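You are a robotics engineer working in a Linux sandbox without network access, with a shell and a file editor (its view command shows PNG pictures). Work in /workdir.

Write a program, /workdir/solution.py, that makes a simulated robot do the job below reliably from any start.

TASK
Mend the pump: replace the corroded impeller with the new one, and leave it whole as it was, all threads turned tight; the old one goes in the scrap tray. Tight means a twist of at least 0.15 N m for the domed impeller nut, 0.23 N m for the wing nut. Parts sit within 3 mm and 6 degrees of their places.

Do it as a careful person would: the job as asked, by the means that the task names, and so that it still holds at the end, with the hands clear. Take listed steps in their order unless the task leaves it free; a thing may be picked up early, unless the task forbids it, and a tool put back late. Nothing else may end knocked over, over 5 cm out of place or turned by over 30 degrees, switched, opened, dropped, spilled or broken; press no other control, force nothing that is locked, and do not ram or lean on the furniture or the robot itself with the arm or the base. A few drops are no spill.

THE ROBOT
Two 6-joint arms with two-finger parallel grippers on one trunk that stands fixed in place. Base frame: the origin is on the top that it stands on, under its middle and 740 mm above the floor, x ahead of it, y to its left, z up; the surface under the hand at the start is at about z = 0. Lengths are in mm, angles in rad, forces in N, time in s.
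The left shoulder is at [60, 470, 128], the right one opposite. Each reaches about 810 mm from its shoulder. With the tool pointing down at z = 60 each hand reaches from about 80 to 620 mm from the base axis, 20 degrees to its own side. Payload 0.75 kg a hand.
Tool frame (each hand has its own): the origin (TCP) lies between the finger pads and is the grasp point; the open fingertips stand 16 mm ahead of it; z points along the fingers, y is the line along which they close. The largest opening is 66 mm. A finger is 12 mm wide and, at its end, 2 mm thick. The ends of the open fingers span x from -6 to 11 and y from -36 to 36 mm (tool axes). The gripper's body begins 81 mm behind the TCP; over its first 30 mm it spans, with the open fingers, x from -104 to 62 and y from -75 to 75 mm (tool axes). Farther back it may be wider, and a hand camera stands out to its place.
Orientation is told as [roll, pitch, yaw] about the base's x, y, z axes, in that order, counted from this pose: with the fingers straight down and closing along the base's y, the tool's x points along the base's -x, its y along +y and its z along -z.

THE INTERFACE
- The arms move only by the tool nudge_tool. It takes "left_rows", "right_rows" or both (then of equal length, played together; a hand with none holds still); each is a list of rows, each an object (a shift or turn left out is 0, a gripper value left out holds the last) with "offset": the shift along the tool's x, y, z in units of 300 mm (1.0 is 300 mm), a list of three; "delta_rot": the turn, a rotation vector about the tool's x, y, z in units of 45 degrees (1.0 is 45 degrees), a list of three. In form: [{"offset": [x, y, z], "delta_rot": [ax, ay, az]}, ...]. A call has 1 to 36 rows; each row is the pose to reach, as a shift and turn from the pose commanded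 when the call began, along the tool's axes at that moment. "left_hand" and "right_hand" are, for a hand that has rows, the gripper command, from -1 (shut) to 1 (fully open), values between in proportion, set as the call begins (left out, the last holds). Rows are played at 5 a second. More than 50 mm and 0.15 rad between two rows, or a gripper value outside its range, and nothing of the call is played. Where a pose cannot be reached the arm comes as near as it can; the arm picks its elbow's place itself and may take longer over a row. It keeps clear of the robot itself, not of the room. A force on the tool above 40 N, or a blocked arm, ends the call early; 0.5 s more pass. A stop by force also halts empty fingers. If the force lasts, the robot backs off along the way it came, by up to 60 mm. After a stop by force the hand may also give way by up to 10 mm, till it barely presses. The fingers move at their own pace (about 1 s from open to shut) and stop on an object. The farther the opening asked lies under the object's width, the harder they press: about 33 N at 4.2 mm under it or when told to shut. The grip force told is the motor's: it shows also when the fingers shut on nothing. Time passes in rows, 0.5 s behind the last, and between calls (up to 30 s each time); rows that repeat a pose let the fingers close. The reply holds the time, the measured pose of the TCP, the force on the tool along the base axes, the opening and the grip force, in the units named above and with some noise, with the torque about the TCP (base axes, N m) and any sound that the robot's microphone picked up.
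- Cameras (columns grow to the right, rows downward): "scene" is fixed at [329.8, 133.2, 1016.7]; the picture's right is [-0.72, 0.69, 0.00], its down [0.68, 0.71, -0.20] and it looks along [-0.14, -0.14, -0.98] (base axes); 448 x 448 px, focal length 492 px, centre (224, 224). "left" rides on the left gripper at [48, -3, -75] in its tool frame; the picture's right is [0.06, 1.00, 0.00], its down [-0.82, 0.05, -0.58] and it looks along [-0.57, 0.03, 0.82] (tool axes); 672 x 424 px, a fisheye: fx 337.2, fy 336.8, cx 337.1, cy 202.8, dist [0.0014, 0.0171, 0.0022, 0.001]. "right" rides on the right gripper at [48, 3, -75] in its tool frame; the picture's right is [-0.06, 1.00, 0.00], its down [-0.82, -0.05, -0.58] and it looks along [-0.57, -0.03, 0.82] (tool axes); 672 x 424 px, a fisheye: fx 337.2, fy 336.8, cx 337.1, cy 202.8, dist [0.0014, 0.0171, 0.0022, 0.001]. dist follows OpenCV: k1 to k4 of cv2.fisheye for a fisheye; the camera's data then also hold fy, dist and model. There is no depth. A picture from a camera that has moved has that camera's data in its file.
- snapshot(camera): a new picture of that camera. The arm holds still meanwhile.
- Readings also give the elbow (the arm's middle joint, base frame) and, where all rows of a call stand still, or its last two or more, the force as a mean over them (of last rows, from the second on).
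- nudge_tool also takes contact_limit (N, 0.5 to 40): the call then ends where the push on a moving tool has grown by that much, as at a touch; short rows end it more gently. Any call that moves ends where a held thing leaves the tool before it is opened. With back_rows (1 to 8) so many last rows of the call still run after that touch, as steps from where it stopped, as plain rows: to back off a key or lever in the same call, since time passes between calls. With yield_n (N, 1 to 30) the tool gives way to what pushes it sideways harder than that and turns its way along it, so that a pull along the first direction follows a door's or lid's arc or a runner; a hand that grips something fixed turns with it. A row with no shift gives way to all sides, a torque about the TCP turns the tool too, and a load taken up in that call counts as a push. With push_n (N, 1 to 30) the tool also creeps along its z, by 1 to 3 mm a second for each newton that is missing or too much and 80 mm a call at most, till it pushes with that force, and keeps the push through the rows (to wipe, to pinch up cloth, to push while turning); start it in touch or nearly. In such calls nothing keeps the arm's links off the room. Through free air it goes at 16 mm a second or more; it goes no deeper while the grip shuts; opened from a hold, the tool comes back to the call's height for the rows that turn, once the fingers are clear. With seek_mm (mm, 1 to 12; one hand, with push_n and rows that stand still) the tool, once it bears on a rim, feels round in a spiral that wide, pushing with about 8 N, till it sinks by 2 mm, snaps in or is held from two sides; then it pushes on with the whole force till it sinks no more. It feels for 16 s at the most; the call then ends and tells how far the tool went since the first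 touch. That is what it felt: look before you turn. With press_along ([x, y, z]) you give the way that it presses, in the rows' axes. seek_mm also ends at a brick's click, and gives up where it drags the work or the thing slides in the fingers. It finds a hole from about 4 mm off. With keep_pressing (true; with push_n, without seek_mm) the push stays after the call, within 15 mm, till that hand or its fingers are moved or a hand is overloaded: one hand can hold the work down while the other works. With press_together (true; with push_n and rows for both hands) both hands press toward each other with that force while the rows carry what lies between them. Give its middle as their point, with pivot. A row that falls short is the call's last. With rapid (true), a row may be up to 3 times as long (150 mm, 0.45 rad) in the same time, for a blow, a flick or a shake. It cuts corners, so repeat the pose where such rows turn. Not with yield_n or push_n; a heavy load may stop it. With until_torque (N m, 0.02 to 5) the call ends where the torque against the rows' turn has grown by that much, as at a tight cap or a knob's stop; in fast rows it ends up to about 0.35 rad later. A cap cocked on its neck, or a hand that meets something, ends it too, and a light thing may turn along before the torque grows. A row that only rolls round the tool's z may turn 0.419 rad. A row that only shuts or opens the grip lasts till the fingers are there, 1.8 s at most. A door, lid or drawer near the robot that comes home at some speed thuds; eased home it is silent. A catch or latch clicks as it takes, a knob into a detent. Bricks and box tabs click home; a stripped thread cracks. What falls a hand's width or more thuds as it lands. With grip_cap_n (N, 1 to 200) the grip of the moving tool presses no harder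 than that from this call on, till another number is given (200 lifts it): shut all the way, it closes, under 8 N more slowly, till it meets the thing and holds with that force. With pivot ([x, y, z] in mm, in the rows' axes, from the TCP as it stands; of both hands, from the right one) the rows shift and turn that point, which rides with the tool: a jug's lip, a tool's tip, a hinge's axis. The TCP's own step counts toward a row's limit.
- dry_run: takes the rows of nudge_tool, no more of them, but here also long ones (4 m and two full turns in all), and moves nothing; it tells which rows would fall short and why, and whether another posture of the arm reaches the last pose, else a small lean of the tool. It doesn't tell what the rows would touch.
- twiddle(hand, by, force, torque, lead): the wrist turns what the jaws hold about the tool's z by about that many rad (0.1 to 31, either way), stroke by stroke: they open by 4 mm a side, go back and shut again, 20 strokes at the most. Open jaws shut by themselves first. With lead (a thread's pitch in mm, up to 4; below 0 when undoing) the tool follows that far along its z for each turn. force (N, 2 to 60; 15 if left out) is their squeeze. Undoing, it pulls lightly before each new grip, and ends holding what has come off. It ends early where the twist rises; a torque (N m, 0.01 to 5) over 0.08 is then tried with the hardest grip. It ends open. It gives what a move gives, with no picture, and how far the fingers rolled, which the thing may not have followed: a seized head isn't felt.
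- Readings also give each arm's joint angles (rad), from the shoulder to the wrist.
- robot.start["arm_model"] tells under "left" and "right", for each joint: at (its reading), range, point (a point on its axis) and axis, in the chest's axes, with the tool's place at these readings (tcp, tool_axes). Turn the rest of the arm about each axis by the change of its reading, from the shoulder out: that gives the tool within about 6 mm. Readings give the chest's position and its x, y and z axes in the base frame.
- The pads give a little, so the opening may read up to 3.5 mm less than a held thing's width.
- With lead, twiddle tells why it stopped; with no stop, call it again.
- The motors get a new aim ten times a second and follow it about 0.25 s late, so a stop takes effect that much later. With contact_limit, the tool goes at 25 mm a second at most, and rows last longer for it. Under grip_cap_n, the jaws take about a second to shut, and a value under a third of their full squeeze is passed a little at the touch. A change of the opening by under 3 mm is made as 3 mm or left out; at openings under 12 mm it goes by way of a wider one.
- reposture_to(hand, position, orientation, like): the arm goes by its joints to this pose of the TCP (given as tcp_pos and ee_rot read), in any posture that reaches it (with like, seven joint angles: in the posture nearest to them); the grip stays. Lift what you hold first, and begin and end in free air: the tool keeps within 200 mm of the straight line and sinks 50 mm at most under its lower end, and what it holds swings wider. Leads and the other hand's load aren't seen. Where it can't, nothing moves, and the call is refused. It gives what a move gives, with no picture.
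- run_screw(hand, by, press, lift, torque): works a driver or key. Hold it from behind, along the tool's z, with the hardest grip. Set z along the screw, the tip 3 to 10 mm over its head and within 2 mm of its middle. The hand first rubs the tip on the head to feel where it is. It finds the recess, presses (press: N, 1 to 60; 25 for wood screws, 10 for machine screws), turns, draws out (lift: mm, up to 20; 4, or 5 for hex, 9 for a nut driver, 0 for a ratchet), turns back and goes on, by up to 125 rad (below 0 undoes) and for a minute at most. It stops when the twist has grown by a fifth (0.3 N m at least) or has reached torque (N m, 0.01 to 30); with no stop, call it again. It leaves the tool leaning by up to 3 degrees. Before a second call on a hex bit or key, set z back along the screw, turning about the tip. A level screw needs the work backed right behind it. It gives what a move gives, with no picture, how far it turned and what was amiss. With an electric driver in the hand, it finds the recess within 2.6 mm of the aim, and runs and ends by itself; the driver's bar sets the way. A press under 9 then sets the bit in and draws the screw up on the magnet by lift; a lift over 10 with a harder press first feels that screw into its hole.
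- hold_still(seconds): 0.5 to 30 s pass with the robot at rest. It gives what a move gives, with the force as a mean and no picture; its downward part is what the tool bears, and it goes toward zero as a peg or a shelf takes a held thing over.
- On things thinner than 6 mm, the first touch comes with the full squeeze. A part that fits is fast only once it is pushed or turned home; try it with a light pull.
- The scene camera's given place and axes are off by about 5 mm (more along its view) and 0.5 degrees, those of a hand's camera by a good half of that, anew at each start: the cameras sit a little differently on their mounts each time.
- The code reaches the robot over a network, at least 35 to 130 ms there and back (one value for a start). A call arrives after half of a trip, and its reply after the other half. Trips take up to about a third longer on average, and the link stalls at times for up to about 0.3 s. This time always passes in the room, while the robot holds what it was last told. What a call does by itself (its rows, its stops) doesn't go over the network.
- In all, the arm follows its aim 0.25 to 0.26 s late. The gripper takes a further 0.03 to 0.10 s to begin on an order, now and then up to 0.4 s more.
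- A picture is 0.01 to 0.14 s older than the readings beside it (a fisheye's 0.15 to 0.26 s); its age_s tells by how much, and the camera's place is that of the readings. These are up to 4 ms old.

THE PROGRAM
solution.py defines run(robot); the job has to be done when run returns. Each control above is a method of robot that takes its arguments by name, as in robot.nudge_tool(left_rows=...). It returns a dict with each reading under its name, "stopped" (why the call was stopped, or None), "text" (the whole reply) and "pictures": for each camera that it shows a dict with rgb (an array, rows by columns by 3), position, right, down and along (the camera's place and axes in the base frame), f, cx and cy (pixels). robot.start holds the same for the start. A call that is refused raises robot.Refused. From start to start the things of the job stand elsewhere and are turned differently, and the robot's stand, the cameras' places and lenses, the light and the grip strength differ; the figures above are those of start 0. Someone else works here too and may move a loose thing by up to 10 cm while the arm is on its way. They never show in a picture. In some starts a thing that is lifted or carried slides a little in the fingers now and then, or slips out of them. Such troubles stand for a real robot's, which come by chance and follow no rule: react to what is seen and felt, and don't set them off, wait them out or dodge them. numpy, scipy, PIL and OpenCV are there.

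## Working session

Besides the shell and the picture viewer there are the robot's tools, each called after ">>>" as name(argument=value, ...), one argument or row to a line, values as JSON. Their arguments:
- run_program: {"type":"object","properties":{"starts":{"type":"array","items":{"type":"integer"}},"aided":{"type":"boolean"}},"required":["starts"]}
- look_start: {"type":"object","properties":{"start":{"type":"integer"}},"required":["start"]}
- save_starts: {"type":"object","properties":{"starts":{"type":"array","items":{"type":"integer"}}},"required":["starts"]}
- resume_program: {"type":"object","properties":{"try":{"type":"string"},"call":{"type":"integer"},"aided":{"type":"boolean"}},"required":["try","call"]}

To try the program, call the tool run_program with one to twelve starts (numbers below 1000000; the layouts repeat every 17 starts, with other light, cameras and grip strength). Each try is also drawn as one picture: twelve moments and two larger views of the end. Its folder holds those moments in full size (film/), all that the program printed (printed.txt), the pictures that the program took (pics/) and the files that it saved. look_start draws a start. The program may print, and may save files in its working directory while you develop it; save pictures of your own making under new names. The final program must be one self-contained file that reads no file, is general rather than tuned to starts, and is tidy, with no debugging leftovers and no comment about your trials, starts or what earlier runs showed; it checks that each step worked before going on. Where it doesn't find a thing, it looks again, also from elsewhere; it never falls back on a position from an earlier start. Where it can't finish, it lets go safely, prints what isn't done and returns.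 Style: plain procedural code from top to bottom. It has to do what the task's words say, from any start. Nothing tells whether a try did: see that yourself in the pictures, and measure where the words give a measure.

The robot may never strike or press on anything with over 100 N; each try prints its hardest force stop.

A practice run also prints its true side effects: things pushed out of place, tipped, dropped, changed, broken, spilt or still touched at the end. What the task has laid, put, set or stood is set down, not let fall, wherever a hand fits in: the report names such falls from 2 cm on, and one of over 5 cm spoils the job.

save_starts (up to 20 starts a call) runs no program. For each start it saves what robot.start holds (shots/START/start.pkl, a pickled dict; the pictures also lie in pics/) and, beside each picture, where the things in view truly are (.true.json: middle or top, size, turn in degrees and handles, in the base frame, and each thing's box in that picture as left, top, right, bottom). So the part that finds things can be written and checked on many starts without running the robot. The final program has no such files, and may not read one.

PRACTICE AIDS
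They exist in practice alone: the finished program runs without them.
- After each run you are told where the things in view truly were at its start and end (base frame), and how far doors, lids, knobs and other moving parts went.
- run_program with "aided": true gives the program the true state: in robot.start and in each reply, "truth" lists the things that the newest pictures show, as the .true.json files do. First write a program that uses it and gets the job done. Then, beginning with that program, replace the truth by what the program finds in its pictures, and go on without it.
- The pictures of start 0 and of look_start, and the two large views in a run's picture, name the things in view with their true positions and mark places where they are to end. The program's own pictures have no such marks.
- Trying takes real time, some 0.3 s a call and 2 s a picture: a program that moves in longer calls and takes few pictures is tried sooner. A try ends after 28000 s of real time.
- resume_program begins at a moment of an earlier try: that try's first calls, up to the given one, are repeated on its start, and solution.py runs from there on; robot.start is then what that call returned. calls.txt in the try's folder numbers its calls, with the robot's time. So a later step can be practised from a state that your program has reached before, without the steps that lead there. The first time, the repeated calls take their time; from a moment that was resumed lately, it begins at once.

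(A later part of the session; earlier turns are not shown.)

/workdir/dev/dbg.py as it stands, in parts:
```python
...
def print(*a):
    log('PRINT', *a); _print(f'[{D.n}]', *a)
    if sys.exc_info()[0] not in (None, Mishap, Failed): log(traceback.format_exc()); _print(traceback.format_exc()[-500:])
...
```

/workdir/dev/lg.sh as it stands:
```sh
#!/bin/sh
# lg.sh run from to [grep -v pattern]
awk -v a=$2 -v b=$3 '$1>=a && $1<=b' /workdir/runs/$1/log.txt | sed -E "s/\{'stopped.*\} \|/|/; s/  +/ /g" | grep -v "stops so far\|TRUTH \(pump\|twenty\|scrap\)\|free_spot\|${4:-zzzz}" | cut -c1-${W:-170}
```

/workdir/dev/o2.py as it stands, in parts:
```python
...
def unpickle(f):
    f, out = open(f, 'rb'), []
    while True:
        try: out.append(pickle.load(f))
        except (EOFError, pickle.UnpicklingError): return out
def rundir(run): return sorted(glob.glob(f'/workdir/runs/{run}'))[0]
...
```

>>> run_program(
  starts=[447,448,449,450,452,453,454,457,458,459,460,461],
  aided=true,
)

```text
start 447: the program ran to its end; ended at 1197 s after 679 calls; force stops 1, the hardest at 40 N; side effects: none; picture: runs/105_start447/film.png
truly, at the start (base frame, mm): new impeller middle [19.0, -229.0, 10.0], turned -128.0 degrees; blue pump casing middle [172.0, 70.0, 125.0], turned -90.0 degrees; domed impeller nut middle [160.0, 70.0, 136.0], turned -90.0 degrees; wing nut middle [160.0, 128.0, 138.0], turned -90.0 degrees; wing nut middle [160.0, 12.0, 138.0], turned -90.0 degrees; corroded impeller middle [160.0, 70.0, 117.0], turned -90.0 degrees; scrap top [261.0, -236.0, 4.0], turned -94.0 degrees; scrap tray middle [261.0, -236.0, 16.0], turned -94.0 degrees; pump leaflet middle [458.0, 11.0, 133.0], turned -89.0 degrees; twenty tooth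 gear middle [400.0, 350.0, 10.0], turned -82.0 degrees
truly, at the end (base frame, mm): blue pump casing middle [171.0, 69.0, 125.0], turned -90.0 degrees; domed impeller nut middle [160.0, 70.0, 136.0], turned -48.0 degrees; wing nut middle [160.0, 128.0, 138.0], turned 38.0 degrees; wing nut middle [160.0, 12.0, 138.0], turned 22.0 degrees; corroded impeller middle [260.0, -235.0, 14.0], turned -177.0 degrees; scrap top [261.0, -236.0, 4.0], turned -94.0 degrees; twenty tooth gear middle [400.0, 350.0, 10.0], turned -82.0 degrees; scrap tray middle [261.0, -236.0, 16.0], turned -94.0 degrees
[373] Mishap: stopped in row 3 (left hand): the force on the tool passed its limit at 40 N (the readings are from after the stop); the commanded pose is now the measured one.
[679] The pump is mended.
end t 1197.2 calls 679 cpu 60

start 448: the program ran to its end; ended at 1252 s after 707 calls; force stops 0; side effects: none; picture: runs/105_start448/film.png
truly, at the start (base frame, mm): new impeller middle [174.0, -48.0, 10.0], turned 167.0 degrees; blue pump casing middle [171.0, 70.0, 125.0], turned -90.0 degrees; domed impeller nut middle [160.0, 70.0, 136.0], turned -90.0 degrees; wing nut middle [160.0, 128.0, 138.0], turned -90.0 degrees; wing nut middle [160.0, 12.0, 138.0], turned -90.0 degrees; corroded impeller middle [160.0, 70.0, 117.0], turned -90.0 degrees; scrap top [111.0, -201.0, 4.0], turned -68.0 degrees; pump leaflet middle [416.0, 44.0, 133.0], turned -89.0 degrees; scrap tray middle [111.0, -201.0, 16.0], turned -68.0 degrees; twenty tooth gear middle [400.0, 350.0, 10.0], turned -82.0 degrees
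truly, at the end (base frame, mm): blue pump casing middle [171.0, 70.0, 125.0], turned -90.0 degrees; domed impeller nut middle [160.0, 70.0, 136.0], turned 79.0 degrees; wing nut middle [160.0, 128.0, 138.0], turned -23.0 degrees; wing nut middle [160.0, 12.0, 138.0], turned -159.0 degrees; corroded impeller middle [111.0, -198.0, 14.0], turned -177.0 degrees; scrap top [111.0, -201.0, 4.0], turned -68.0 degrees; twenty tooth gear middle [400.0, 350.0, 10.0], turned -82.0 degrees; scrap tray middle [111.0, -201.0, 16.0], turned -68.0 degrees; pump leaflet middle [416.0, 44.0, 133.0], turned -89.0 degrees
[200] Mishap: its place on the bench is taken.
[297] Mishap: the corroded impeller has slipped out of the fingers.
[707] The pump is mended.
end t 1252.0 calls 707 cpu 63

start 449: the program ran to its end; ended at 963 s after 540 calls; force stops 0; side effects: pm nut is still touched; picture: runs/105_start449/film.png
truly, at the start (base frame, mm): new impeller middle [123.0, -147.0, 10.0], turned 71.0 degrees; blue pump casing middle [171.0, 70.0, 125.0], turned -90.0 degrees; domed impeller nut middle [160.0, 70.0, 136.0], turned -90.0 degrees; wing nut middle [160.0, 128.0, 138.0], turned -90.0 degrees; wing nut middle [160.0, 12.0, 138.0], turned -90.0 degrees; corroded impeller middle [160.0, 70.0, 117.0], turned -90.0 degrees; scrap top [308.0, -256.0, 4.0], turned -70.0 degrees; pump leaflet middle [394.0, 83.0, 133.0], turned -84.0 degrees; scrap tray middle [308.0, -256.0, 16.0], turned -70.0 degrees
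truly, at the end (base frame, mm): new impeller middle [160.0, 71.0, 117.0], turned -90.0 degrees; blue pump casing middle [84.0, 247.0, 29.0], turned -91.0 degrees; domed impeller nut middle [155.0, 311.0, 50.0], turned 62.0 degrees; wing nut middle [32.0, 141.0, 11.0], turned 119.0 degrees; wing nut middle [191.0, 230.0, 11.0], turned -151.0 degrees; corroded impeller middle [314.0, -254.0, 14.0], turned -2.0 degrees; scrap top [308.0, -256.0, 4.0], turned -70.0 degrees; pump leaflet middle [398.0, 82.0, 133.0], turned -83.0 degrees; scrap tray middle [308.0, -256.0, 16.0], turned -70.0 degrees
[350] Mishap: the new impeller has slipped out of the fingers.
[404] Mishap: the domed nut has slipped out of the fingers.
[414] Mishap: left hand out of reach, approached as far as the arm can.
[419] Mishap: left hand out of reach, approached as far as the arm can.
[422] Mishap: left hand out of reach, approached as far as the arm can.
[427] Mishap: left hand out of reach, approached as far as the arm can.
[432] Mishap: left hand out of reach, approached as far as the arm can.
[437] Mishap: left hand out of reach, approached as far as the arm can.
[477] Mishap: left hand out of reach, approached as far as the arm can.
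[481] Mishap: left hand out of reach, approached as far as the arm can.
[485] Mishap: left hand out of reach, approached as far as the arm can.
[489] Mishap: left hand out of reach, approached as far as the arm can.
[493] Mishap: left hand out of reach, approached as far as the arm can.
[493] Stopped: it went wrong too often. Not done: screw the domed nut on; put the casing back; screw a wing nut on; screw a wing nut on.
[496] Mishap: left hand out of reach, approached as far as the arm can.
[500] Mishap: left hand out of reach, approached as far as the arm can.
[504] Mishap: left hand out of reach, approached as far as the arm can.
[508] Mishap: left hand out of reach, approached as far as the arm can.
[512] Mishap: left hand out of reach, approached as far as the arm can.
[516] Mishap: left hand out of reach, approached as far as the arm can.
[520] Mishap: left hand out of reach, approached as far as the arm can.
[524] Mishap: left hand out of reach, approached as far as the arm can.
[528] Mishap: left hand out of reach, approached as far as the arm can.
[532] Mishap: left hand out of reach, approached as far as the arm can.
[536] Mishap: left hand out of reach, approached as far as the arm can.
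[540] Mishap: left hand out of reach, approached as far as the arm can.
[540] The hands could not be taken clear.
end t 963.2 calls 540 cpu 75

start 450: the program ran to its end; ended at 1291 s after 703 calls; force stops 1, the hardest at 42 N; side effects: none; picture: runs/105_start450/film.png
truly, at the start (base frame, mm): new impeller middle [190.0, -77.0, 10.0], turned 130.0 degrees; blue pump casing middle [172.0, 70.0, 125.0], turned -90.0 degrees; domed impeller nut middle [160.0, 70.0, 136.0], turned -90.0 degrees; wing nut middle [160.0, 128.0, 138.0], turned -90.0 degrees; wing nut middle [160.0, 12.0, 138.0], turned -90.0 degrees; corroded impeller middle [160.0, 70.0, 117.0], turned -90.0 degrees; scrap top [104.0, -259.0, 4.0], turned 108.0 degrees; pump leaflet middle [405.0, 79.0, 133.0], turned -109.0 degrees; scrap tray middle [104.0, -259.0, 16.0], turned 108.0 degrees; twenty tooth gear middle [400.0, 350.0, 10.0], turned -82.0 degrees
truly, at the end (base frame, mm): blue pump casing middle [171.0, 70.0, 125.0], turned -90.0 degrees; domed impeller nut middle [160.0, 70.0, 136.0], turned 102.0 degrees; wing nut middle [160.0, 128.0, 138.0], turned -23.0 degrees; wing nut middle [160.0, 12.0, 138.0], turned -143.0 degrees; corroded impeller middle [101.0, -264.0, 14.0], turned -149.0 degrees; scrap top [104.0, -259.0, 4.0], turned 108.0 degrees; twenty tooth gear middle [400.0, 350.0, 10.0], turned -82.0 degrees; scrap tray middle [104.0, -259.0, 16.0], turned 108.0 degrees; pump leaflet middle [405.0, 79.0, 133.0], turned -109.0 degrees
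[186] Mishap: the wing nut has slipped out of the fingers.
[216] Mishap: stopped in row 4 (left hand): the force on the tool passed its limit at 42 N (the readings are from after the stop); the commanded pose is now the measured one.
[703] The pump is mended.
end t 1290.4 calls 703 cpu 68

start 452: the program ran to its end; ended at 1253 s after 710 calls; force stops 0; side effects: none; picture: runs/105_start452/film.png
truly, at the start (base frame, mm): new impeller middle [119.0, 232.0, 10.0], turned 122.0 degrees; blue pump casing middle [172.0, 70.0, 125.0], turned -90.0 degrees; domed impeller nut middle [160.0, 70.0, 136.0], turned -90.0 degrees; wing nut middle [160.0, 128.0, 138.0], turned -90.0 degrees; wing nut middle [160.0, 12.0, 138.0], turned -90.0 degrees; corroded impeller middle [160.0, 70.0, 117.0], turned -90.0 degrees; scrap top [84.0, -279.0, 4.0], turned -77.0 degrees; pump leaflet middle [460.0, 41.0, 133.0], turned -86.0 degrees; twenty tooth gear middle [400.0, 350.0, 10.0], turned -82.0 degrees
truly, at the end (base frame, mm): blue pump casing middle [172.0, 70.0, 125.0], turned -90.0 degrees; domed impeller nut middle [160.0, 70.0, 136.0], turned -144.0 degrees; wing nut middle [160.0, 128.0, 138.0], turned -37.0 degrees; wing nut middle [160.0, 12.0, 138.0], turned -23.0 degrees; corroded impeller middle [81.0, -270.0, 14.0], turned -149.0 degrees; scrap top [84.0, -278.0, 4.0], turned -77.0 degrees; twenty tooth gear middle [400.0, 350.0, 10.0], turned -82.0 degrees; scrap tray middle [84.0, -278.0, 16.0], turned -77.0 degrees
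[372] Mishap: the domed nut has slipped out of the fingers.
[710] The pump is mended.
end t 1252.6 calls 710 cpu 72

start 453: the program ran to its end; ended at 908 s after 504 calls; force stops 0; side effects: pm wing1 is still touched; picture: runs/105_start453/film.png
truly, at the start (base frame, mm): new impeller middle [279.0, 10.0, 10.0], turned -32.0 degrees; blue pump casing middle [128.0, -20.0, 125.0], turned 90.0 degrees; domed impeller nut middle [140.0, -20.0, 136.0], turned 90.0 degrees; wing nut middle [140.0, -78.0, 138.0], turned 90.0 degrees; wing nut middle [140.0, 38.0, 138.0], turned 90.0 degrees; corroded impeller middle [140.0, -20.0, 117.0], turned 90.0 degrees; scrap top [170.0, 187.0, 4.0], turned 66.0 degrees; scrap tray middle [170.0, 187.0, 16.0], turned 66.0 degrees
truly, at the end (base frame, mm): new impeller middle [140.0, -20.0, 117.0], turned 88.0 degrees; blue pump casing middle [128.0, -19.0, 125.0], turned 90.0 degrees; domed impeller nut middle [140.0, -20.0, 136.0], turned -169.0 degrees; wing nut middle [285.0, -108.0, 11.0], turned -91.0 degrees; wing nut middle [142.0, 38.0, 180.0], turned -31.0 degrees; corroded impeller middle [174.0, 181.0, 14.0], turned 119.0 degrees; scrap top [170.0, 187.0, 4.0], turned 66.0 degrees; scrap tray middle [170.0, 187.0, 16.0], turned 66.0 degrees; pump leaflet middle [-189.0, -31.0, 133.0], turned 96.0 degrees
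[503] Mishap: the wing nut has slid in the fingers.
[504] Stopped: the wing nut cannot be set down. Not done: screw a wing nut on; screw a wing nut on.
[504] The hands could not be taken clear.
end t 908.3 calls 504 cpu 56

start 454: the program ran to its end; ended at 1241 s after 690 calls; force stops 0; side effects: none; picture: runs/105_start454/film.png
truly, at the start (base frame, mm): new impeller middle [282.0, 258.0, 10.0], turned 14.0 degrees; blue pump casing middle [128.0, -20.0, 125.0], turned 90.0 degrees; domed impeller nut middle [140.0, -20.0, 136.0], turned 90.0 degrees; wing nut middle [140.0, -78.0, 138.0], turned 90.0 degrees; wing nut middle [140.0, 38.0, 138.0], turned 90.0 degrees; corroded impeller middle [140.0, -20.0, 117.0], turned 90.0 degrees; scrap top [115.0, 173.0, 4.0], turned 130.0 degrees; scrap tray middle [115.0, 173.0, 16.0], turned 130.0 degrees
truly, at the end (base frame, mm): new impeller middle [140.0, -20.0, 117.0], turned 88.0 degrees; blue pump casing middle [129.0, -19.0, 125.0], turned 90.0 degrees; domed impeller nut middle [140.0, -20.0, 136.0], turned -170.0 degrees; wing nut middle [140.0, -78.0, 138.0], turned -54.0 degrees; wing nut middle [140.0, 38.0, 138.0], turned -55.0 degrees; corroded impeller middle [117.0, 168.0, 14.0], turned 90.0 degrees; scrap top [115.0, 173.0, 4.0], turned 130.0 degrees; scrap tray middle [115.0, 173.0, 16.0], turned 130.0 degrees
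[690] The pump is mended.
end t 1241.2 calls 690 cpu 59

start 457: the program ran to its end; ended at 1346 s after 747 calls; force stops 0; side effects: none; picture: runs/105_start457/film.png
truly, at the start (base frame, mm): new impeller middle [197.0, -77.0, 10.0], turned 7.0 degrees; blue pump casing middle [172.0, 70.0, 125.0], turned -90.0 degrees; domed impeller nut middle [160.0, 70.0, 136.0], turned -90.0 degrees; wing nut middle [160.0, 128.0, 138.0], turned -90.0 degrees; wing nut middle [160.0, 12.0, 138.0], turned -90.0 degrees; corroded impeller middle [160.0, 70.0, 117.0], turned -90.0 degrees; scrap top [50.0, -182.0, 4.0], turned -29.0 degrees; pump leaflet middle [410.0, -13.0, 133.0], turned -80.0 degrees; twenty tooth gear middle [400.0, 350.0, 10.0], turned -82.0 degrees
truly, at the end (base frame, mm): blue pump casing middle [172.0, 70.0, 125.0], turned -90.0 degrees; domed impeller nut middle [160.0, 70.0, 136.0], turned -5.0 degrees; wing nut middle [160.0, 128.0, 138.0], turned 12.0 degrees; wing nut middle [160.0, 12.0, 138.0], turned -142.0 degrees; corroded impeller middle [48.0, -174.0, 14.0], turned -122.0 degrees; scrap top [50.0, -182.0, 4.0], turned -29.0 degrees; twenty tooth gear middle [400.0, 350.0, 10.0], turned -82.0 degrees
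[348] Mishap: the new impeller has slid in the fingers.
[385] Mishap: the new impeller has slid in the fingers.
[747] The pump is mended.
end t 1346.2 calls 747 cpu 68

start 458: the program ran to its end; ended at 1206 s after 659 calls; force stops 0; side effects: none; picture: runs/105_start458/film.png
truly, at the start (base frame, mm): new impeller middle [162.0, 134.0, 10.0], turned 163.0 degrees; blue pump casing middle [78.0, -70.0, 125.0], turned 90.0 degrees; domed impeller nut middle [90.0, -70.0, 136.0], turned 90.0 degrees; wing nut middle [90.0, -128.0, 138.0], turned 90.0 degrees; wing nut middle [90.0, -12.0, 138.0], turned 90.0 degrees; scrap top [11.0, 268.0, 4.0], turned 83.0 degrees; scrap tray middle [11.0, 268.0, 16.0], turned 83.0 degrees
truly, at the end (base frame, mm): new impeller middle [90.0, -70.0, 117.0], turned 87.0 degrees; blue pump casing middle [79.0, -70.0, 125.0], turned 90.0 degrees; domed impeller nut middle [90.0, -70.0, 136.0], turned 88.0 degrees; wing nut middle [90.0, -128.0, 138.0], turned 116.0 degrees; wing nut middle [90.0, -12.0, 138.0], turned 116.0 degrees; corroded impeller middle [16.0, 265.0, 14.0], turned 31.0 degrees; scrap top [11.0, 267.0, 4.0], turned 83.0 degrees; scrap tray middle [11.0, 267.0, 16.0], turned 83.0 degrees
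[294] Mishap: the new impeller lies otherwise than it seemed.
[659] The pump is mended.
end t 1205.8 calls 659 cpu 70

start 459: the program ran to its end; ended at 1260 s after 637 calls; force stops 0; side effects: none; picture: runs/105_start459/film.png
truly, at the start (base frame, mm): new impeller middle [273.0, -111.0, 10.0], turned -17.0 degrees; blue pump casing middle [128.0, -70.0, 125.0], turned 90.0 degrees; domed impeller nut middle [140.0, -70.0, 136.0], turned 90.0 degrees; wing nut middle [140.0, -128.0, 138.0], turned 90.0 degrees; wing nut middle [140.0, -12.0, 138.0], turned 90.0 degrees; scrap top [191.0, 166.0, 4.0], turned 168.0 degrees
truly, at the end (base frame, mm): shaft seal middle [140.0, -70.0, 103.0], turned 93.0 degrees; blue pump casing middle [129.0, -69.0, 125.0], turned 90.0 degrees; domed impeller nut middle [140.0, -70.0, 136.0], turned -128.0 degrees; wing nut middle [208.0, -433.0, 11.0], turned -118.0 degrees; wing nut middle [140.0, -12.0, 138.0], turned -68.0 degrees; corroded impeller middle [199.0, 163.0, 14.0], turned 91.0 degrees; scrap top [191.0, 166.0, 4.0], turned 168.0 degrees; scrap tray middle [191.0, 166.0, 16.0], turned 168.0 degrees
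[593] Mishap: the wing nut is not where it was.
[603] Mishap: right hand out of reach, approached as far as the arm can.
[606] Mishap: right hand out of reach, approached as far as the arm can.
[609] Mishap: right hand out of reach, approached as far as the arm can.
[612] Mishap: right hand out of reach, approached as far as the arm can.
[615] Mishap: right hand out of reach, approached as far as the arm can.
[618] Mishap: right hand out of reach, approached as far as the arm can.
[621] Mishap: right hand out of reach, approached as far as the arm can.
[624] Mishap: right hand out of reach, approached as far as the arm can.
[627] Mishap: right hand out of reach, approached as far as the arm can.
[630] Mishap: right hand out of reach, approached as far as the arm can.
[633] Mishap: right hand out of reach, approached as far as the arm can.
[633] Stopped: it went wrong too often. Not done: screw a wing nut on.
end t 1259.8 calls 637 cpu 72

start 460: the program ran to its end; ended at 1190 s after 628 calls; force stops 0; side effects: none; picture: runs/105_start460/film.png
truly, at the start (base frame, mm): new impeller middle [209.0, -68.0, 10.0], turned 82.0 degrees; blue pump casing middle [172.0, 70.0, 125.0], turned -90.0 degrees; domed impeller nut middle [160.0, 70.0, 136.0], turned -90.0 degrees; wing nut middle [160.0, 128.0, 138.0], turned -90.0 degrees; wing nut middle [160.0, 12.0, 138.0], turned -90.0 degrees; corroded impeller middle [160.0, 70.0, 117.0], turned -90.0 degrees; scrap top [262.0, -269.0, 4.0], turned -115.0 degrees; pump leaflet middle [464.0, 76.0, 133.0], turned -100.0 degrees; scrap tray middle [262.0, -269.0, 16.0], turned -115.0 degrees; twenty tooth gear middle [400.0, 350.0, 10.0], turned -82.0 degrees
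truly, at the end (base frame, mm): blue pump casing middle [171.0, 70.0, 125.0], turned -89.0 degrees; domed impeller nut middle [160.0, 70.0, 136.0], turned 23.0 degrees; wing nut middle [160.0, 128.0, 138.0], turned -152.0 degrees; wing nut middle [160.0, 12.0, 138.0], turned -159.0 degrees; corroded impeller middle [268.0, -268.0, 14.0], turned -124.0 degrees; scrap top [262.0, -269.0, 4.0], turned -115.0 degrees; twenty tooth gear middle [400.0, 350.0, 10.0], turned -82.0 degrees; scrap tray middle [262.0, -269.0, 16.0], turned -115.0 degrees; pump leaflet middle [464.0, 76.0, 133.0], turned -100.0 degrees
[628] The pump is mended.
end t 1190.2 calls 628 cpu 66

start 461: the program ran to its end; ended at 1208 s after 696 calls; force stops 0; side effects: none; picture: runs/105_start461/film.png
truly, at the start (base frame, mm): new impeller middle [239.0, 283.0, 10.0], turned 107.0 degrees; blue pump casing middle [128.0, -20.0, 125.0], turned 90.0 degrees; domed impeller nut middle [140.0, -20.0, 136.0], turned 90.0 degrees; wing nut middle [140.0, -78.0, 138.0], turned 90.0 degrees; wing nut middle [140.0, 38.0, 138.0], turned 90.0 degrees; corroded impeller middle [140.0, -20.0, 117.0], turned 90.0 degrees; scrap top [67.0, 224.0, 4.0], turned 106.0 degrees; scrap tray middle [67.0, 224.0, 16.0], turned 106.0 degrees
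truly, at the end (base frame, mm): new impeller middle [140.0, -20.0, 117.0], turned 89.0 degrees; blue pump casing middle [129.0, -20.0, 125.0], turned 90.0 degrees; domed impeller nut middle [140.0, -20.0, 136.0], turned 163.0 degrees; wing nut middle [140.0, -78.0, 138.0], turned 113.0 degrees; wing nut middle [140.0, 38.0, 138.0], turned -51.0 degrees; corroded impeller middle [76.0, 226.0, 14.0], turned 62.0 degrees; scrap top [67.0, 223.0, 4.0], turned 106.0 degrees; scrap tray middle [67.0, 223.0, 16.0], turned 106.0 degrees
[331] Mishap: the new impeller lies otherwise than it seemed.
[696] The pump is mended.
end t 1208.0 calls 696 cpu 62
```

```bash
cd /workdir/dev; W=220 ./lg.sh 105_start459 590 612 "TRUTH \(casing\|corroded\|new\|domed\|blue\)\|fit WING\|fit IMP\|fit DOM" | head -50; python - <<'E'
from o2 import *
reps=unpickle(rundir('105_start459')+'/replies.pkl')
for n,name,a,r in reps:
    if n in (602,603,606,609):
        print(n,name,len(a.get('right_rows',[])),{k:v for k,v in r.items() if k!='truth' and ('right' in k or 'reach' in k or k=='stopped')})
E
```

```text
 590 1097.1 - travel right [ 230.7 -338.5 70. ] yaw 65.0 lean 0.0 42 => None | r [ 231.9 -336. 71. ] yaw 65.4 lean 0.6 q6 -0.51 F [0.6, 0.3, 0.8] T [0.03, 0.0, -0.01] w 42.3 g 0.0
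 591 1097.1 - see_loose pic591 wing nut => True 
 592 1097.1 TRUTH wing nut (208.0, -433.0, 11.0, -118.0, 0)
 592 1102.4 - travel right [ 229.7 -338.6 36.8] yaw 65.4 lean 0.0 42 => None | r [ 230. -337.3 37.8] yaw 65.6 lean 0.1 q6 -0.53 F [0.1, 0.3, 1.0] T [-0.05, 0.0, -0.03] w 42.3 g 0.0
 593 1102.4 - see_loose pic593 wing nut => False 
 593 1102.4 PRINT Mishap: the wing nut is not where it was.
 593 1102.4 > back_off
 595 1107.0 > hunt wing nut
 596 1108.0 - travel left [310.1 399.5 320. ] yaw -0.0 lean 0.0 => None | l [310.1 399.7 319.9] yaw 0.1 lean 0.2 q6 0.25 F [-0.3, -0.6, 1.1] T [0.02, -0.02, 0.0] w 42.3 g 0.0
 597 1112.1 - travel right [ 309.9 -399.5 320. ] yaw -0.0 lean 0.0 => None | r [ 309.5 -401.5 318.8] yaw 0.0 lean 0.7 q6 0.22 F [-2.2, 0.0, -1.5] T [-0.01, 0.01, 0.02] w 54.5 g 0.1
 598 1112.1 - newcomers wing nut => [[ 206. -433.6 10. ]] 
 598 1112.1 > inspect wing nut
 599 1115.6 - travel right [ 206. -433.6 68. ] yaw 30.0 lean 0.0 42 => None | r [ 208. -431.7 67.7] yaw 30.1 lean 0.2 q6 -0.32 F [0.0, 0.0, 1.1] T [-0.03, 0.01, 0.03] w 42.3 g 0.1
 600 1115.6 - see_loose pic600 wing nut => True 
 600 1115.6 - plan wing nut right None => [ns, 6.33] 
 600 1115.6 > take wing nut right ns
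 601 1126.1 - travel right [ 203.9 -433.3 68.1] yaw -118.1 lean 0.0 42 => None | r [ 202.6 -432.5 68.8] yaw -118.3 lean 0.6 q6 2.26 F [-0.2, -0.5, 0.5] T [-0.03, 0.01, -0.04] w 42.3 g 0.1
 602 1126.1 - see_loose pic602 wing nut => True 
 603 1129.6 PRINT Mishap: right hand out of reach, approached as far as the arm can.
 603 1129.6 > back_off
 605 1134.1 - plan wing nut right None => [ns, 7.37] 
 605 1134.1 > take wing nut right ns
 606 1141.5 PRINT Mishap: right hand out of reach, approached as far as the arm can.
 606 1141.5 > back_off
 608 1146.0 - plan wing nut right None => [ns, 7.64] 
 608 1146.0 > take wing nut right ns
 609 1153.3 PRINT Mishap: right hand out of reach, approached as far as the arm can.
 609 1153.3 > back_off
 611 1157.8 - plan wing nut right None => [ns, 9.37] 
 611 1157.8 > take wing nut right ns
 612 1165.1 PRINT Mishap: right hand out of reach, approached as far as the arm can.
 612 1165.1 > back_off
602 snapshot 0 {'stopped': None}
603 nudge_tool 5 {'stopped': None, 'right_tcp_pos': [206.2, -431.5, 68.7], 'right_ee_rot': [0.016, 0.026, -2.024], 'right_wrist_force': [0.5, 0.6, 0.5], 'right_torque': [-0.01, 0.01, 0.0], 'right_width': 42.3, 'right_gripper_force': 0.0, 'right_joint angles': [0.244, -0.595, 0.0, 2.658, 0.012, 1.051, 2.262], 'right_elbow': [-56.0, -499.1, 410.0], 'right hand out of reach, approached as far as the arm can': "row 1 (row 1: the arm would meet the robot's body; short by 11.0 mm and 0.0 rad)", "right joints allow a turn about the tool's z of": [0.698, 0.0]}
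606 nudge_tool 34 {'stopped': None, 'right_tcp_pos': [206.0, -433.1, 81.6], 'right_ee_rot': [-0.007, 0.0, 1.127], 'right_wrist_force': [0.4, 0.3, 0.0], 'right_torque': [0.0, 0.04, -0.04], 'right_width': 42.3, 'right_gripper_force': 0.0, 'right_joint angles': [0.253, -0.607, 0.0, 2.616, -0.005, 1.129, -0.873], 'right_elbow': [-57.8, -501.1, 408.0], 'right hand out of reach, approached as far as the arm can': "row 32 (row 32: the arm would meet the robot's body; short by 14.0 mm and 0.0 rad)", "right joints allow a turn about the tool's z of": [3.84, -2.094]}
609 nudge_tool 34 {'stopped': None, 'right_tcp_pos': [206.1, -432.4, 76.9], 'right_ee_rot': [-0.002, 0.005, -2.011], 'right_wrist_force': [-0.4, -1.2, 0.6], 'right_torque': [-0.01, 0.01, 0.0], 'right_width': 42.3, 'right_gripper_force': 0.0, 'right_joint angles': [0.244, -0.592, 0.0, 2.623, 0.007, 1.108, 2.251], 'right_elbow': [-53.9, -498.9, 410.0], 'right hand out of reach, approached as far as the arm can': "row 32 (row 32: the arm would meet the robot's body; short by 10.0 mm and 0.0 rad)", "right joints allow a turn about the tool's z of": [0.698, -5.236]}
```

```bash
cd /workdir/dev; W=220 ./lg.sh 105_start449 400 500 "TRUTH \(casing\|corroded\|new\|wing\|blue\)\|fit WING\|fit IMP\|fit DOM" | head -120; python - <<'E'
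from o2 import *
reps=unpickle(rundir('105_start449')+'/replies.pkl')
for n,name,a,r in reps:
    if n in (413,414,419,477,481):
        print(n,name,len(a.get('left_rows',[])),{k:v for k,v in r.items() if k!='truth' and ('left' in k or 'reach' in k or k=='stopped')})
E
```

```text
 401 747.0 - trim left [171. 307.4 20.9] yaw -120.3 lean 0.0 1.00 => None | miss [ 0.3 -0.1 1.1 -0.7 -0.2 0.4]
 402 748.6 - shut_on left 18.60 2.50 => None l [170.4 306.8 19.8] yaw -120.5 lean 0.6 q6 -1.23 F [-0.2, 1.2, -0.5] T [-0.03, 0.01, 0.01] w 18.9 g 33.0
 404 748.6 TRUTH domed impeller nut (145.0, 321.0, 10.0, 57.0, 90)
 404 748.6 !! stopped in row 6 (left hand): the held thing left the tool; the commanded pose is now the measured one ['stopped in row 6 (left hand): the held thing left the tool; the commanded pose is now the measured on
 404 750.5 PRINT Mishap: the domed nut has slipped out of the fingers.
 404 750.5 > back_off
 405 750.5 TRUTH domed impeller nut (145.0, 321.0, 10.0, 58.0, 90)
 406 755.1 > hunt domed nut
 407 760.8 - travel left [309.8 399.5 320. ] yaw -0.0 lean 0.0 => None | l [304.7 401.2 318.9] yaw -0.2 lean 1.1 q6 0.16 F [-1.0, -0.5, -1.3] T [-0.03, -0.01, -0.05] w 41.2 g 0.1
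 408 761.8 - travel right [ 310.2 -399.5 320. ] yaw -0.0 lean 0.0 => None | r [ 310.3 -397.2 320.9] yaw 0.3 lean 0.1 q6 0.33 F [-1.4, 0.0, -2.2] T [0.02, -0.02, 0.03] w 42.2 g 0.1
 409 761.8 - newcomers domed nut => [[153.6 313.3 10. ], [ 310.9 -436.9 10. ], [ 225.8 -412. 10. ]] 
 409 761.8 > inspect domed nut
 410 765.7 - travel left [153.6 313.3 68. ] yaw -30.0 lean 0.0 35 => None | l [155.1 309.8 65.2] yaw -30.1 lean 0.6 q6 0.41 F [0.5, 0.1, 0.0] T [0.01, 0.01, 0.01] w 35.1 g 0.0
 411 765.7 - see_loose pic411 domed nut => True 
 411 765.7 - plan domed nut left None => [None, inf] 
 411 765.7 - plan domed nut left [170. 310. 0.] False => [ns, 19.18] 
 411 765.7 - plan domed nut right [ 120. -120. 0.] False => [None, inf] 
 411 765.7 > take domed nut left ns
 412 769.2 - travel left [137.8 329.4 70.6] yaw -32.3 lean 21.2 35 => None | l [140.8 329.4 74.4] yaw -31.2 lean 22.2 q6 0.92 F [0.6, -0.5, 0.7] T [-0.02, 0.03, -0.02] w 35.1 g 0.0
 413 769.2 - see_loose pic413 domed nut => True 
 414 770.9 PRINT Mishap: left hand out of reach, approached as far as the arm can.
 414 770.9 > back_off
 416 775.3 - plan domed nut left None => [None, inf] 
 416 775.3 - plan domed nut left [170. 310. 0.] False => [ns, 21.12] 
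 416 775.3 - plan domed nut right [ 120. -120. 0.] False => [None, inf] 
 416 775.3 > take domed nut left ns
 417 777.6 - travel left [138.4 329.7 70.8] yaw -32.3 lean 21.2 35 => None | l [138.1 331.3 66.7] yaw -32.4 lean 21.1 q6 0.92 F [0.8, 0.1, 2.1] T [0.05, 0.01, 0.05] w 35.1 g 0.2
 418 777.6 - see_loose pic418 domed nut => True 
 419 779.3 PRINT Mishap: left hand out of reach, approached as far as the arm can.
 419 779.3 > back_off
 421 783.7 - plan domed nut left None => [None, inf] 
 421 783.7 - plan domed nut left [170. 310. 0.] False => [ns, 23.11] 
 421 783.7 - plan domed nut right [ 120. -120. 0.] False => [None, inf] 
 421 783.7 > take domed nut left ns
 422 785.8 PRINT Mishap: left hand out of reach, approached as far as the arm can.
 422 785.8 > back_off
 424 790.2 - plan domed nut left None => [None, inf] 
 424 790.2 - plan domed nut left [170. 310. 0.] False => [ns, 25.11] 
 424 790.2 - plan domed nut right [ 120. -120. 0.] False => [None, inf] 
 424 790.2 > take domed nut left ns
 425 792.7 - travel left [138.3 330. 70.8] yaw -32.5 lean 21.2 35 => None | l [137.3 331.4 65.6] yaw -32.3 lean 20.9 q6 0.94 F [0.4, -1.0, 1.1] T [0.04, 0.01, -0.01] w 35.1 g 0.1
 426 792.7 - see_loose pic426 domed nut => True 
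 427 794.4 PRINT Mishap: left hand out of reach, approached as far as the arm can.
 427 794.4 > back_off
 429 799.0 - plan domed nut left None => [None, inf] 
 429 799.0 - plan domed nut left [170. 310. 0.] False => [ns, 27.14] 
 429 799.0 - plan domed nut right [ 120. -120. 0.] False => [None, inf] 
 429 799.0 > take domed nut left ns
 430 802.1 - travel left [138.4 329.6 70.5] yaw -32.6 lean 21.2 35 => None | l [138.6 333. 67.3] yaw -32.7 lean 20.8 q6 0.89 F [0.6, 0.6, 0.6] T [0.03, 0.04, -0.03] w 35.1 g 0.0
 431 802.1 - see_loose pic431 domed nut => True 
 432 803.9 PRINT Mishap: left hand out of reach, approached as far as the arm can.
 432 803.9 > back_off
 434 808.3 - plan domed nut left None => [None, inf] 
 434 808.3 - plan domed nut left [170. 310. 0.] False => [ns, 29.13] 
 434 808.3 - plan domed nut right [ 120. -120. 0.] False => [None, inf] 
 434 808.3 > take domed nut left ns
 435 811.1 - travel left [138.5 329.6 70.6] yaw -32.5 lean 21.2 35 => None | l [139.1 333.4 67.7] yaw -32.4 lean 20.2 q6 0.87 F [0.8, 0.4, 0.3] T [0.03, -0.01, -0.03] w 35.1 g 0.1
 436 811.1 - see_loose pic436 domed nut => True 
 437 812.5 PRINT Mishap: left hand out of reach, approached as far as the arm can.
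 437 812.5 > back_off
 439 816.9 - plan domed nut left None => [None, inf] 
 439 816.9 - plan domed nut left [170. 310. 0.] False => [ns, 31.10] 
 439 816.9 - plan domed nut right [ 120. -120. 0.] False => [None, inf] 
 439 816.9 > take domed nut left ns
 440 819.6 - travel left [154. 319.7 73.8] yaw -32.6 lean 4.1 35 => None | l [156.1 323.5 70. ] yaw -32.6 lean 3.9 q6 0.38 F [-0.8, -0.1, 0.5] T [0.04, 0.07, 0.04] w 35.1 g 0.1
 441 819.6 - see_loose pic441 domed nut => True 
 442 821.7 - travel left [156. 318. 40.7] yaw -32.1 lean 4.1 35 => None | l [155.1 317.7 37.7] yaw -32.3 lean 4.0 q6 0.42 F [0.7, 0.9, 1.2] T [0.04, -0.03, -0.06] w 35.1 g 0.1
 443 821.7 - see_loose pic443 domed nut => True 
 449 828.5 - trim left [157.4 317.4 24.2] yaw -32.2 lean 4.1 1.00 => None | miss [-0.2 0.3 -0.9 -0. -0.2 0. ]
 450 828.5 TRUTH domed impeller nut (146.0, 321.0, 10.0, 58.0, 90)
 450 830.1 - shut_on left 18.60 2.50 => None l [157.7 317. 25.2] yaw -32.4 lean 3.8 q6 0.38 F [-0.5, -0.1, 0.2] T [0.02, -0.02, -0.03] w 18.9 g 33.1
 452 830.1 TRUTH domed impeller nut (142.0, 325.0, 58.0, 59.0, 90)
 452 832.1 - target_now domed nut None => None 
 452 832.1 > put_aside domed nut [left]
 452 832.1 - target_now domed nut [170. 310. 0.] => [178.7 315. 10.1] yaw -60.0 lean 90.0 
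 452 832.1 > hover domed nut [178.7 315. 10.1] yaw -60.0 lean 90.0 60
 453 832.1 TRUTH domed impeller nut (163.0, 312.0, 69.0, 117.0, 89)
 453 835.5 - travel left [174.1 312.4 84.2] yaw 29.9 lean 3.3 => None | l [175. 311.8 83.9] yaw 29.9 lean 3.2 q6 1.44 F [-0.4, 1.4, -0.7] T [0.0, 0.0, 0.0] w 18.9 g 32.9
 454 835.5 > set_down domed nut [178.7 315. 10.1] yaw -60.0 lean 90.0
 454 835.5 > hover domed nut [178.7 315. 10.1] yaw -60.0 lean 90.0 14
 455 835.5 TRUTH domed impeller nut (163.0, 310.0, 21.0, 117.0, 89)
 455 837.5 - travel left [174.1 312.5 38.1] yaw 30.0 lean 3.3 => None | l [175.5 310.2 36.1] yaw 30.0 lean 3.3 q6 1.47 F [0.9, -0.2, -0.1] T [0.01, 0.04, -0.01] w 18.9 g 33.1
 457 837.5 TRUTH domed impeller nut (164.0, 312.0, 11.0, 117.0, 89)
 458 839.1 TRUTH domed impeller nut (166.0, 309.0, 10.0, 120.0, 90)
 459 842.1 - press left 4.50 => None | l [179.2 309.3 22.4] yaw 30.0 lean 3.7 q6 1.47 F [-3.4, 5.8, 24.8] T [0.1, 0.15, -0.08] w 18.9 g 32.7
 459 842.1 > release domed nut
 460 842.1 TRUTH domed impeller nut (167.0, 308.0, 10.0, 123.0, 90)
 461 843.1 TRUTH domed impeller nut (167.0, 307.0, 10.0, 120.0, 90)
 463 846.2 - see_loose pic463 domed nut => True 
 463 846.2 - plan domed nut left None => [None, inf] 
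 463 846.2 - plan domed nut left [170. 310. 0.] False => [ns, 12.01] 
 463 846.2 - plan domed nut right [ 120. -120. 0.] False => [None, inf] 
 463 846.2 > take domed nut left ns
 464 855.2 - travel left [162.1 298.1 71.7] yaw -150.3 lean 12.7 35 => None | l [159.3 299.4 69.8] yaw -149.8 lean 12.5 q6 -1.34 F [0.2, 1.5, -0.8] T [0.03, -0.03, 0.03] w 34.9 g 0.1
 465 855.2 - see_loose pic465 domed nut => True 
 466 857.4 - travel left [168.9 301.9 37.7] yaw -150.4 lean 12.7 35 => None | l [169.4 302.1 35.7] yaw -150.0 lean 12.9 q6 -1.33 F [-0.5, 0.4, 0.9] T [0.03, -0.02, 0.0] w 34.9 g 0.0
 467 857.4 - see_loose pic467 domed nut => True 
 471 862.2 - trim left [172.2 303. 19.9] yaw -150.1 lean 12.7 1.00 => None | miss [-0.5 0. -0.3 -0. 0.2 -0.8]
 472 862.2 TRUTH domed impeller nut (168.0, 307.0, 11.0, 124.0, 90)
 472 863.8 - shut_on left 18.60 2.50 => None l [172.6 303.8 20.9] yaw -149.2 lean 12.8 q6 -1.30 F [0.7, -0.5, 0.4] T [0.02, 0.02, 0.05] w 18.9 g 33.6
 474 863.8 TRUTH domed impeller nut (156.0, 305.0, 59.0, 109.0, 89)
 474 865.9 - target_now domed nut None => None 
 474 865.9 > put_aside domed nut [left]
 474 865.9 - target_now domed nut [170. 310. 0.] => [172.2 313.8 4.3] yaw -30.0 lean 25.8 
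 474 865.9 > hover domed nut [172.2 313.8 4.3] yaw -30.0 lean 25.8 60
 475 865.9 TRUTH domed impeller nut (174.0, 318.0, 69.0, 61.0, 29)
 475 869.5 - travel left [174.1 317.1 80.7] yaw -119.9 lean 50.6 => None | l [188.7 322.7 78.9] yaw -122.3 lean 49.2 q6 -2.65 F [-1.3, -0.4, -0.1] T [0.02, 0.0, 0.03] w 18.9 g 33.1
 476 869.5 > set_down domed nut [172.2 313.8 4.3] yaw -30.0 lean 25.8
 476 869.5 > hover domed nut [172.2 313.8 4.3] yaw -30.0 lean 25.8 14
 477 869.5 TRUTH domed impeller nut (169.0, 315.0, 46.0, 62.0, 28)
 477 871.0 PRINT Mishap: left hand out of reach, approached as far as the arm can.
 477 871.0 > back_off
 478 871.0 TRUTH domed impeller nut (161.0, 315.0, 96.0, 61.0, 27)
 478 873.8 - target_now domed nut None => None 
 478 873.8 > put_aside domed nut [left]
 478 873.8 - target_now domed nut [170. 310. 0.] => [172.2 313.8 4.3] yaw -29.9 lean 25.8 
 478 873.8 > hover domed nut [172.2 313.8 4.3] yaw -29.9 lean 25.8 60
 479 873.8 TRUTH domed impeller nut (151.0, 311.0, 70.0, 61.0, 26)
 479 875.5 - travel left [173.6 316.3 80.6] yaw -119.9 lean 51.5 => None | l [165.7 316.3 79.8] yaw -120.5 lean 51.7 q6 -2.59 F [0.4, 0.3, 0.1] T [-0.02, 0.04, -0.02] w 18.9 g 32.1
 480 875.5 > set_down domed nut [172.2 313.8 4.3] yaw -29.9 lean 25.8
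413 snapshot 0 {'stopped': None}
414 nudge_tool 5 {'stopped': None, 'left_tcp_pos': [143.9, 338.6, 53.1], 'left_ee_rot': [0.071, -0.345, -0.667], 'left_wrist_force': [-0.7, -0.7, 0.8], 'left_torque': [0.04, 0.0, 0.03], 'left_width': 35.1, 'left_gripper_force': 0.1, 'left_joint angles': [1.354, -0.731, 0.0, 2.829, -0.365, 0.853, 0.915], 'left_elbow': [26.2, 621.9, 391.0], 'left hand out of reach, approached as far as the arm can': "row 2 (row 2: the arm would meet the robot's body; short by 8.0 mm and 0.0 rad)", "left joints allow a turn about the tool's z of": [0.873, 0.0]}
419 nudge_tool 5 {'stopped': None, 'left_tcp_pos': [142.5, 338.5, 52.9], 'left_ee_rot': [0.08, -0.34, -0.684], 'left_wrist_force': [-0.3, 0.0, 1.1], 'left_torque': [0.03, 0.01, 0.02], 'left_width': 35.1, 'left_gripper_force': 0.1, 'left_joint angles': [1.368, -0.73, 0.0, 2.827, -0.367, 0.86, 0.913], 'left_elbow': [28.9, 623.1, 391.0], 'left hand out of reach, approached as far as the arm can': "row 2 (row 2: the arm would meet the robot's body; short by 10.0 mm and 0.0 rad)", "left joints allow a turn about the tool's z of": [0.873, 0.0]}
477 nudge_tool 6 {'stopped': None, 'left_tcp_pos': [175.0, 319.8, 59.6], 'left_ee_rot': [0.15, -0.899, -2.302], 'left_wrist_force': [0.1, 0.4, 1.3], 'left_torque': [-0.01, 0.04, -0.05], 'left_width': 18.9, 'left_gripper_force': 32.9, 'left_joint angles': [0.079, -0.098, 0.0, 2.651, 0.84, 1.246, -2.71], 'left_elbow': [89.9, 467.9, 432.0], 'left hand out of reach, approached as far as the arm can': "row 3 (row 3: the arm would meet the robot's body; short by 12.0 mm and 0.017 rad)", "left joints allow a turn about the tool's z of": [0.0, -2.269]}
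481 nudge_tool 6 {'stopped': None, 'left_tcp_pos': [164.3, 315.6, 60.5], 'left_ee_rot': [0.115, -0.932, -2.266], 'left_wrist_force': [0.5, -0.4, 1.3], 'left_torque': [0.01, 0.03, -0.02], 'left_width': 18.9, 'left_gripper_force': 33.2, 'left_joint angles': [0.093, -0.101, 0.0, 2.679, 0.862, 1.255, -2.7], 'left_elbow': [88.9, 467.0, 432.0], 'left hand out of reach, approached as far as the arm can': "row 3 (row 3: the arm would meet the robot's body; short by 12.0 mm and 0.0 rad)", "left joints allow a turn about the tool's z of": [0.0, -2.094]}
```

```bash
cd /workdir/dev; W=220 ./lg.sh 105_start453 484 505 "TRUTH \(casing\|corroded\|new\|domed\|blue\)\|fit IMP\|fit DOM" | head -70
```

```text
 485 875.3 fit CASING pic485 score 0.71 n 229 [144.2 -22. 96.4] yaw 89.8 lean 0.2 off [-0. 0.6 0.4 -0.2 0. -0. ]
 485 875.3 - back_on_pump pic485 casing => True 
 486 876.4 - travel left [310.1 399.5 320. ] yaw -0.0 lean 0.0 => None | l [311.7 398.5 319.8] yaw -0.3 lean 0.3 q6 0.28 F [1.6, -0.9, 1.3] T [-0.02, 0.03, 0.02] w 42.1 g 0.2
 487 880.4 - travel right [ 309.9 -399.5 320. ] yaw -0.0 lean 0.0 => None | r [ 305. -401.1 318.1] yaw -0.2 lean 1.3 q6 0.20 F [-0.9, -0.4, -2.5] T [0.06, 0.02, -0.05] w 55.4 g 0.1
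 488 880.4 ======== step 9 screw_on wing nut cpu 50
 488 880.4 - plan wing nut right None => [ns, 2.38] 
 488 880.4 > take wing nut right ns
 489 885.9 - travel right [ 251.3 -177.7 71.1] yaw 89.7 lean 0.0 42 => None | r [ 251.3 -169. 71.4] yaw 90.8 lean 1.2 q6 -0.64 F [-0.3, 0.2, 0.6] T [-0.03, -0.01, -0.01] w 42.1 g 0.0
 490 885.9 fit WING_NUT pic490 score 0.73 n 139 [ 289.4 -110.5 -0.3] yaw -91.3 lean 0.1 off [ 0.2 -0.7 -0.1 0. 0.1 0.3]
 490 885.9 fit WING_NUT pic490 score 0.61 n 191 [ 249.5 -178.3 -2.9] yaw -90.0 lean 0.3 off [ 0.6 -1.8 -5. -0.2 0. 0.3]
 490 885.9 fit WING_NUT pic490 score 0.60 n 193 [ 249.4 -178.3 -2.5] yaw 90.0 lean 0.2 off 
 490 885.9 fit WING_NUT pic490 score 0.26 n 166 [ 237.7 -165. 14.6] yaw -164.4 lean 89.2 off 
 490 885.9 fit WING_NUT pic490 score 0.30 n 180 [ 261.3 -164.7 13.8] yaw -175.5 lean 89.1 off 
 490 885.9 fit WING_NUT pic490 score 0.26 n 177 [ 267. -177. 11.1] yaw 11.4 lean 89.6 off 
 490 885.9 fit WING_NUT pic490 score 0.30 n 180 [ 267.1 -176.7 10. ] yaw -173.0 lean 89.4 off 
 490 885.9 fit WING_NUT pic490 score 0.28 n 169 [ 261.8 -166.5 12.9] yaw 9.3 lean 89.7 off 
 490 885.9 fit WING_NUT pic490 score 0.31 n 179 [ 249.3 -181.5 15.6] yaw 2.8 lean 59.6 off 
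 490 885.9 fit WING_NUT pic490 score 0.49 n 159 [ 249.6 -181.2 19.4] yaw -89.0 lean 0.8 off 
 490 885.9 - see_loose pic490 wing nut => True 
 491 890.7 - travel right [ 249.5 -178.3 32.1] yaw 90.0 lean 0.0 42 => None | r [ 249.7 -177.2 34.5] yaw 89.8 lean 0.2 q6 -0.64 F [0.3, 0.1, 0.7] T [0.02, 0.0, -0.04] w 42.1 g 0.1
 492 890.7 fit WING_NUT pic492 score 0.72 n 143 [ 289.3 -110.5 -0.1] yaw -91.3 lean 0.3 off [ 0.3 -0.8 0.1 0.1 0.3 0.3]
 492 890.7 fit WING_NUT pic492 score 0.56 n 209 [ 249.7 -176.5 -4.3] yaw -89.9 lean 0.4 off [-1.7 0.2 -1.5 0.1 0.4 0.1]
 492 890.7 - see_loose pic492 wing nut => True 
 498 897.5 - trim right [ 249.7 -176.5 14.7] yaw 90.1 lean 0.0 1.00 => None | miss [ 0.1 -1. -1.6 0.3 -0.1 -0. ]
 499 897.5 TRUTH wing nut (244.0, -176.0, 11.0, -90.0, 0)
 499 899.1 - shut_on right 15.70 2.50 => None r [ 247.5 -176. 16.3] yaw 90.6 lean 0.6 q6 -0.64 F [-0.8, -0.2, 2.6] T [-0.01, 0.09, 0.04] w 15.6 g 33.3
 500 899.1 fit WING_NUT pic500 score 0.44 n 171 [ 248. -176.2 -4.5] yaw -90.5 lean 0.3 off [-0.5 -2.3 0.2 -0.2 0.2 -0.5]
 500 899.1 fit WING_NUT pic500 score 0.49 n 170 [ 248.2 -179.1 -0.2] yaw -89.7 lean 2.0 off 
 501 899.1 TRUTH wing nut (243.0, -179.0, 53.0, -90.0, 1)
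 501 901.1 - target_now wing nut None => [144.8 36. 127. ] yaw -90.2 lean 0.0 
 501 901.1 - sweep wing nut => 5.76 
 501 901.1 > line_up wing nut <lambda> 142.00
 502 901.1 TRUTH wing nut (142.0, 38.0, 165.0, -31.0, 0)
 502 906.2 - travel right [142.4 37.3 170.2] yaw 150.0 lean 0.0 => None | r [144. 37.1 170.1] yaw 149.5 lean 0.6 q6 -1.27 F [0.0, 3.7, 0.7] T [-0.01, 0.04, -0.05] w 15.6 g 33.1
 503 906.2 TRUTH wing nut (285.0, -108.0, 11.0, -91.0, 0)
 503 906.2 fit WING_NUT pic503 score 0.60 n 172 [147.5 35.7 155.3] yaw -30.3 lean 1.2 off [ 0.6 -0.3 1.1 -0.3 0.9 0.5]
 503 906.2 fit WING_NUT pic503 score 0.64 n 171 [147.5 35.7 155.8] yaw -30.5 lean 0.6 off 
 503 906.2 fit pump pic503 score 0.68 n 174 [144.1 -22.5 0.3] yaw 89.7 lean 0.5 off [ 0.4 0. 0.3 0.2 0.4 -0.1]
 503 906.2 PRINT Mishap: the wing nut has slid in the fingers.
 503 906.2 > back_off
 504 906.2 TRUTH wing nut (142.0, 38.0, 180.0, -31.0, 0)
 504 908.3 - target_now wing nut None => None 
 504 908.3 > put_aside wing nut [right]
 504 908.3 - target_now wing nut [ 70. -200. 0.] => None 
 504 908.3 PRINT Stopped: the wing nut cannot be set down. Not done: screw a wing nut on; screw a wing nut on.
 504 908.3 ======== step 10 clear_away cpu 56
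 504 908.3 > put_aside wing nut [right]
 504 908.3 - target_now wing nut [ 70. -200. 0.] => None 
 504 908.3 PRINT The hands could not be taken clear.
```

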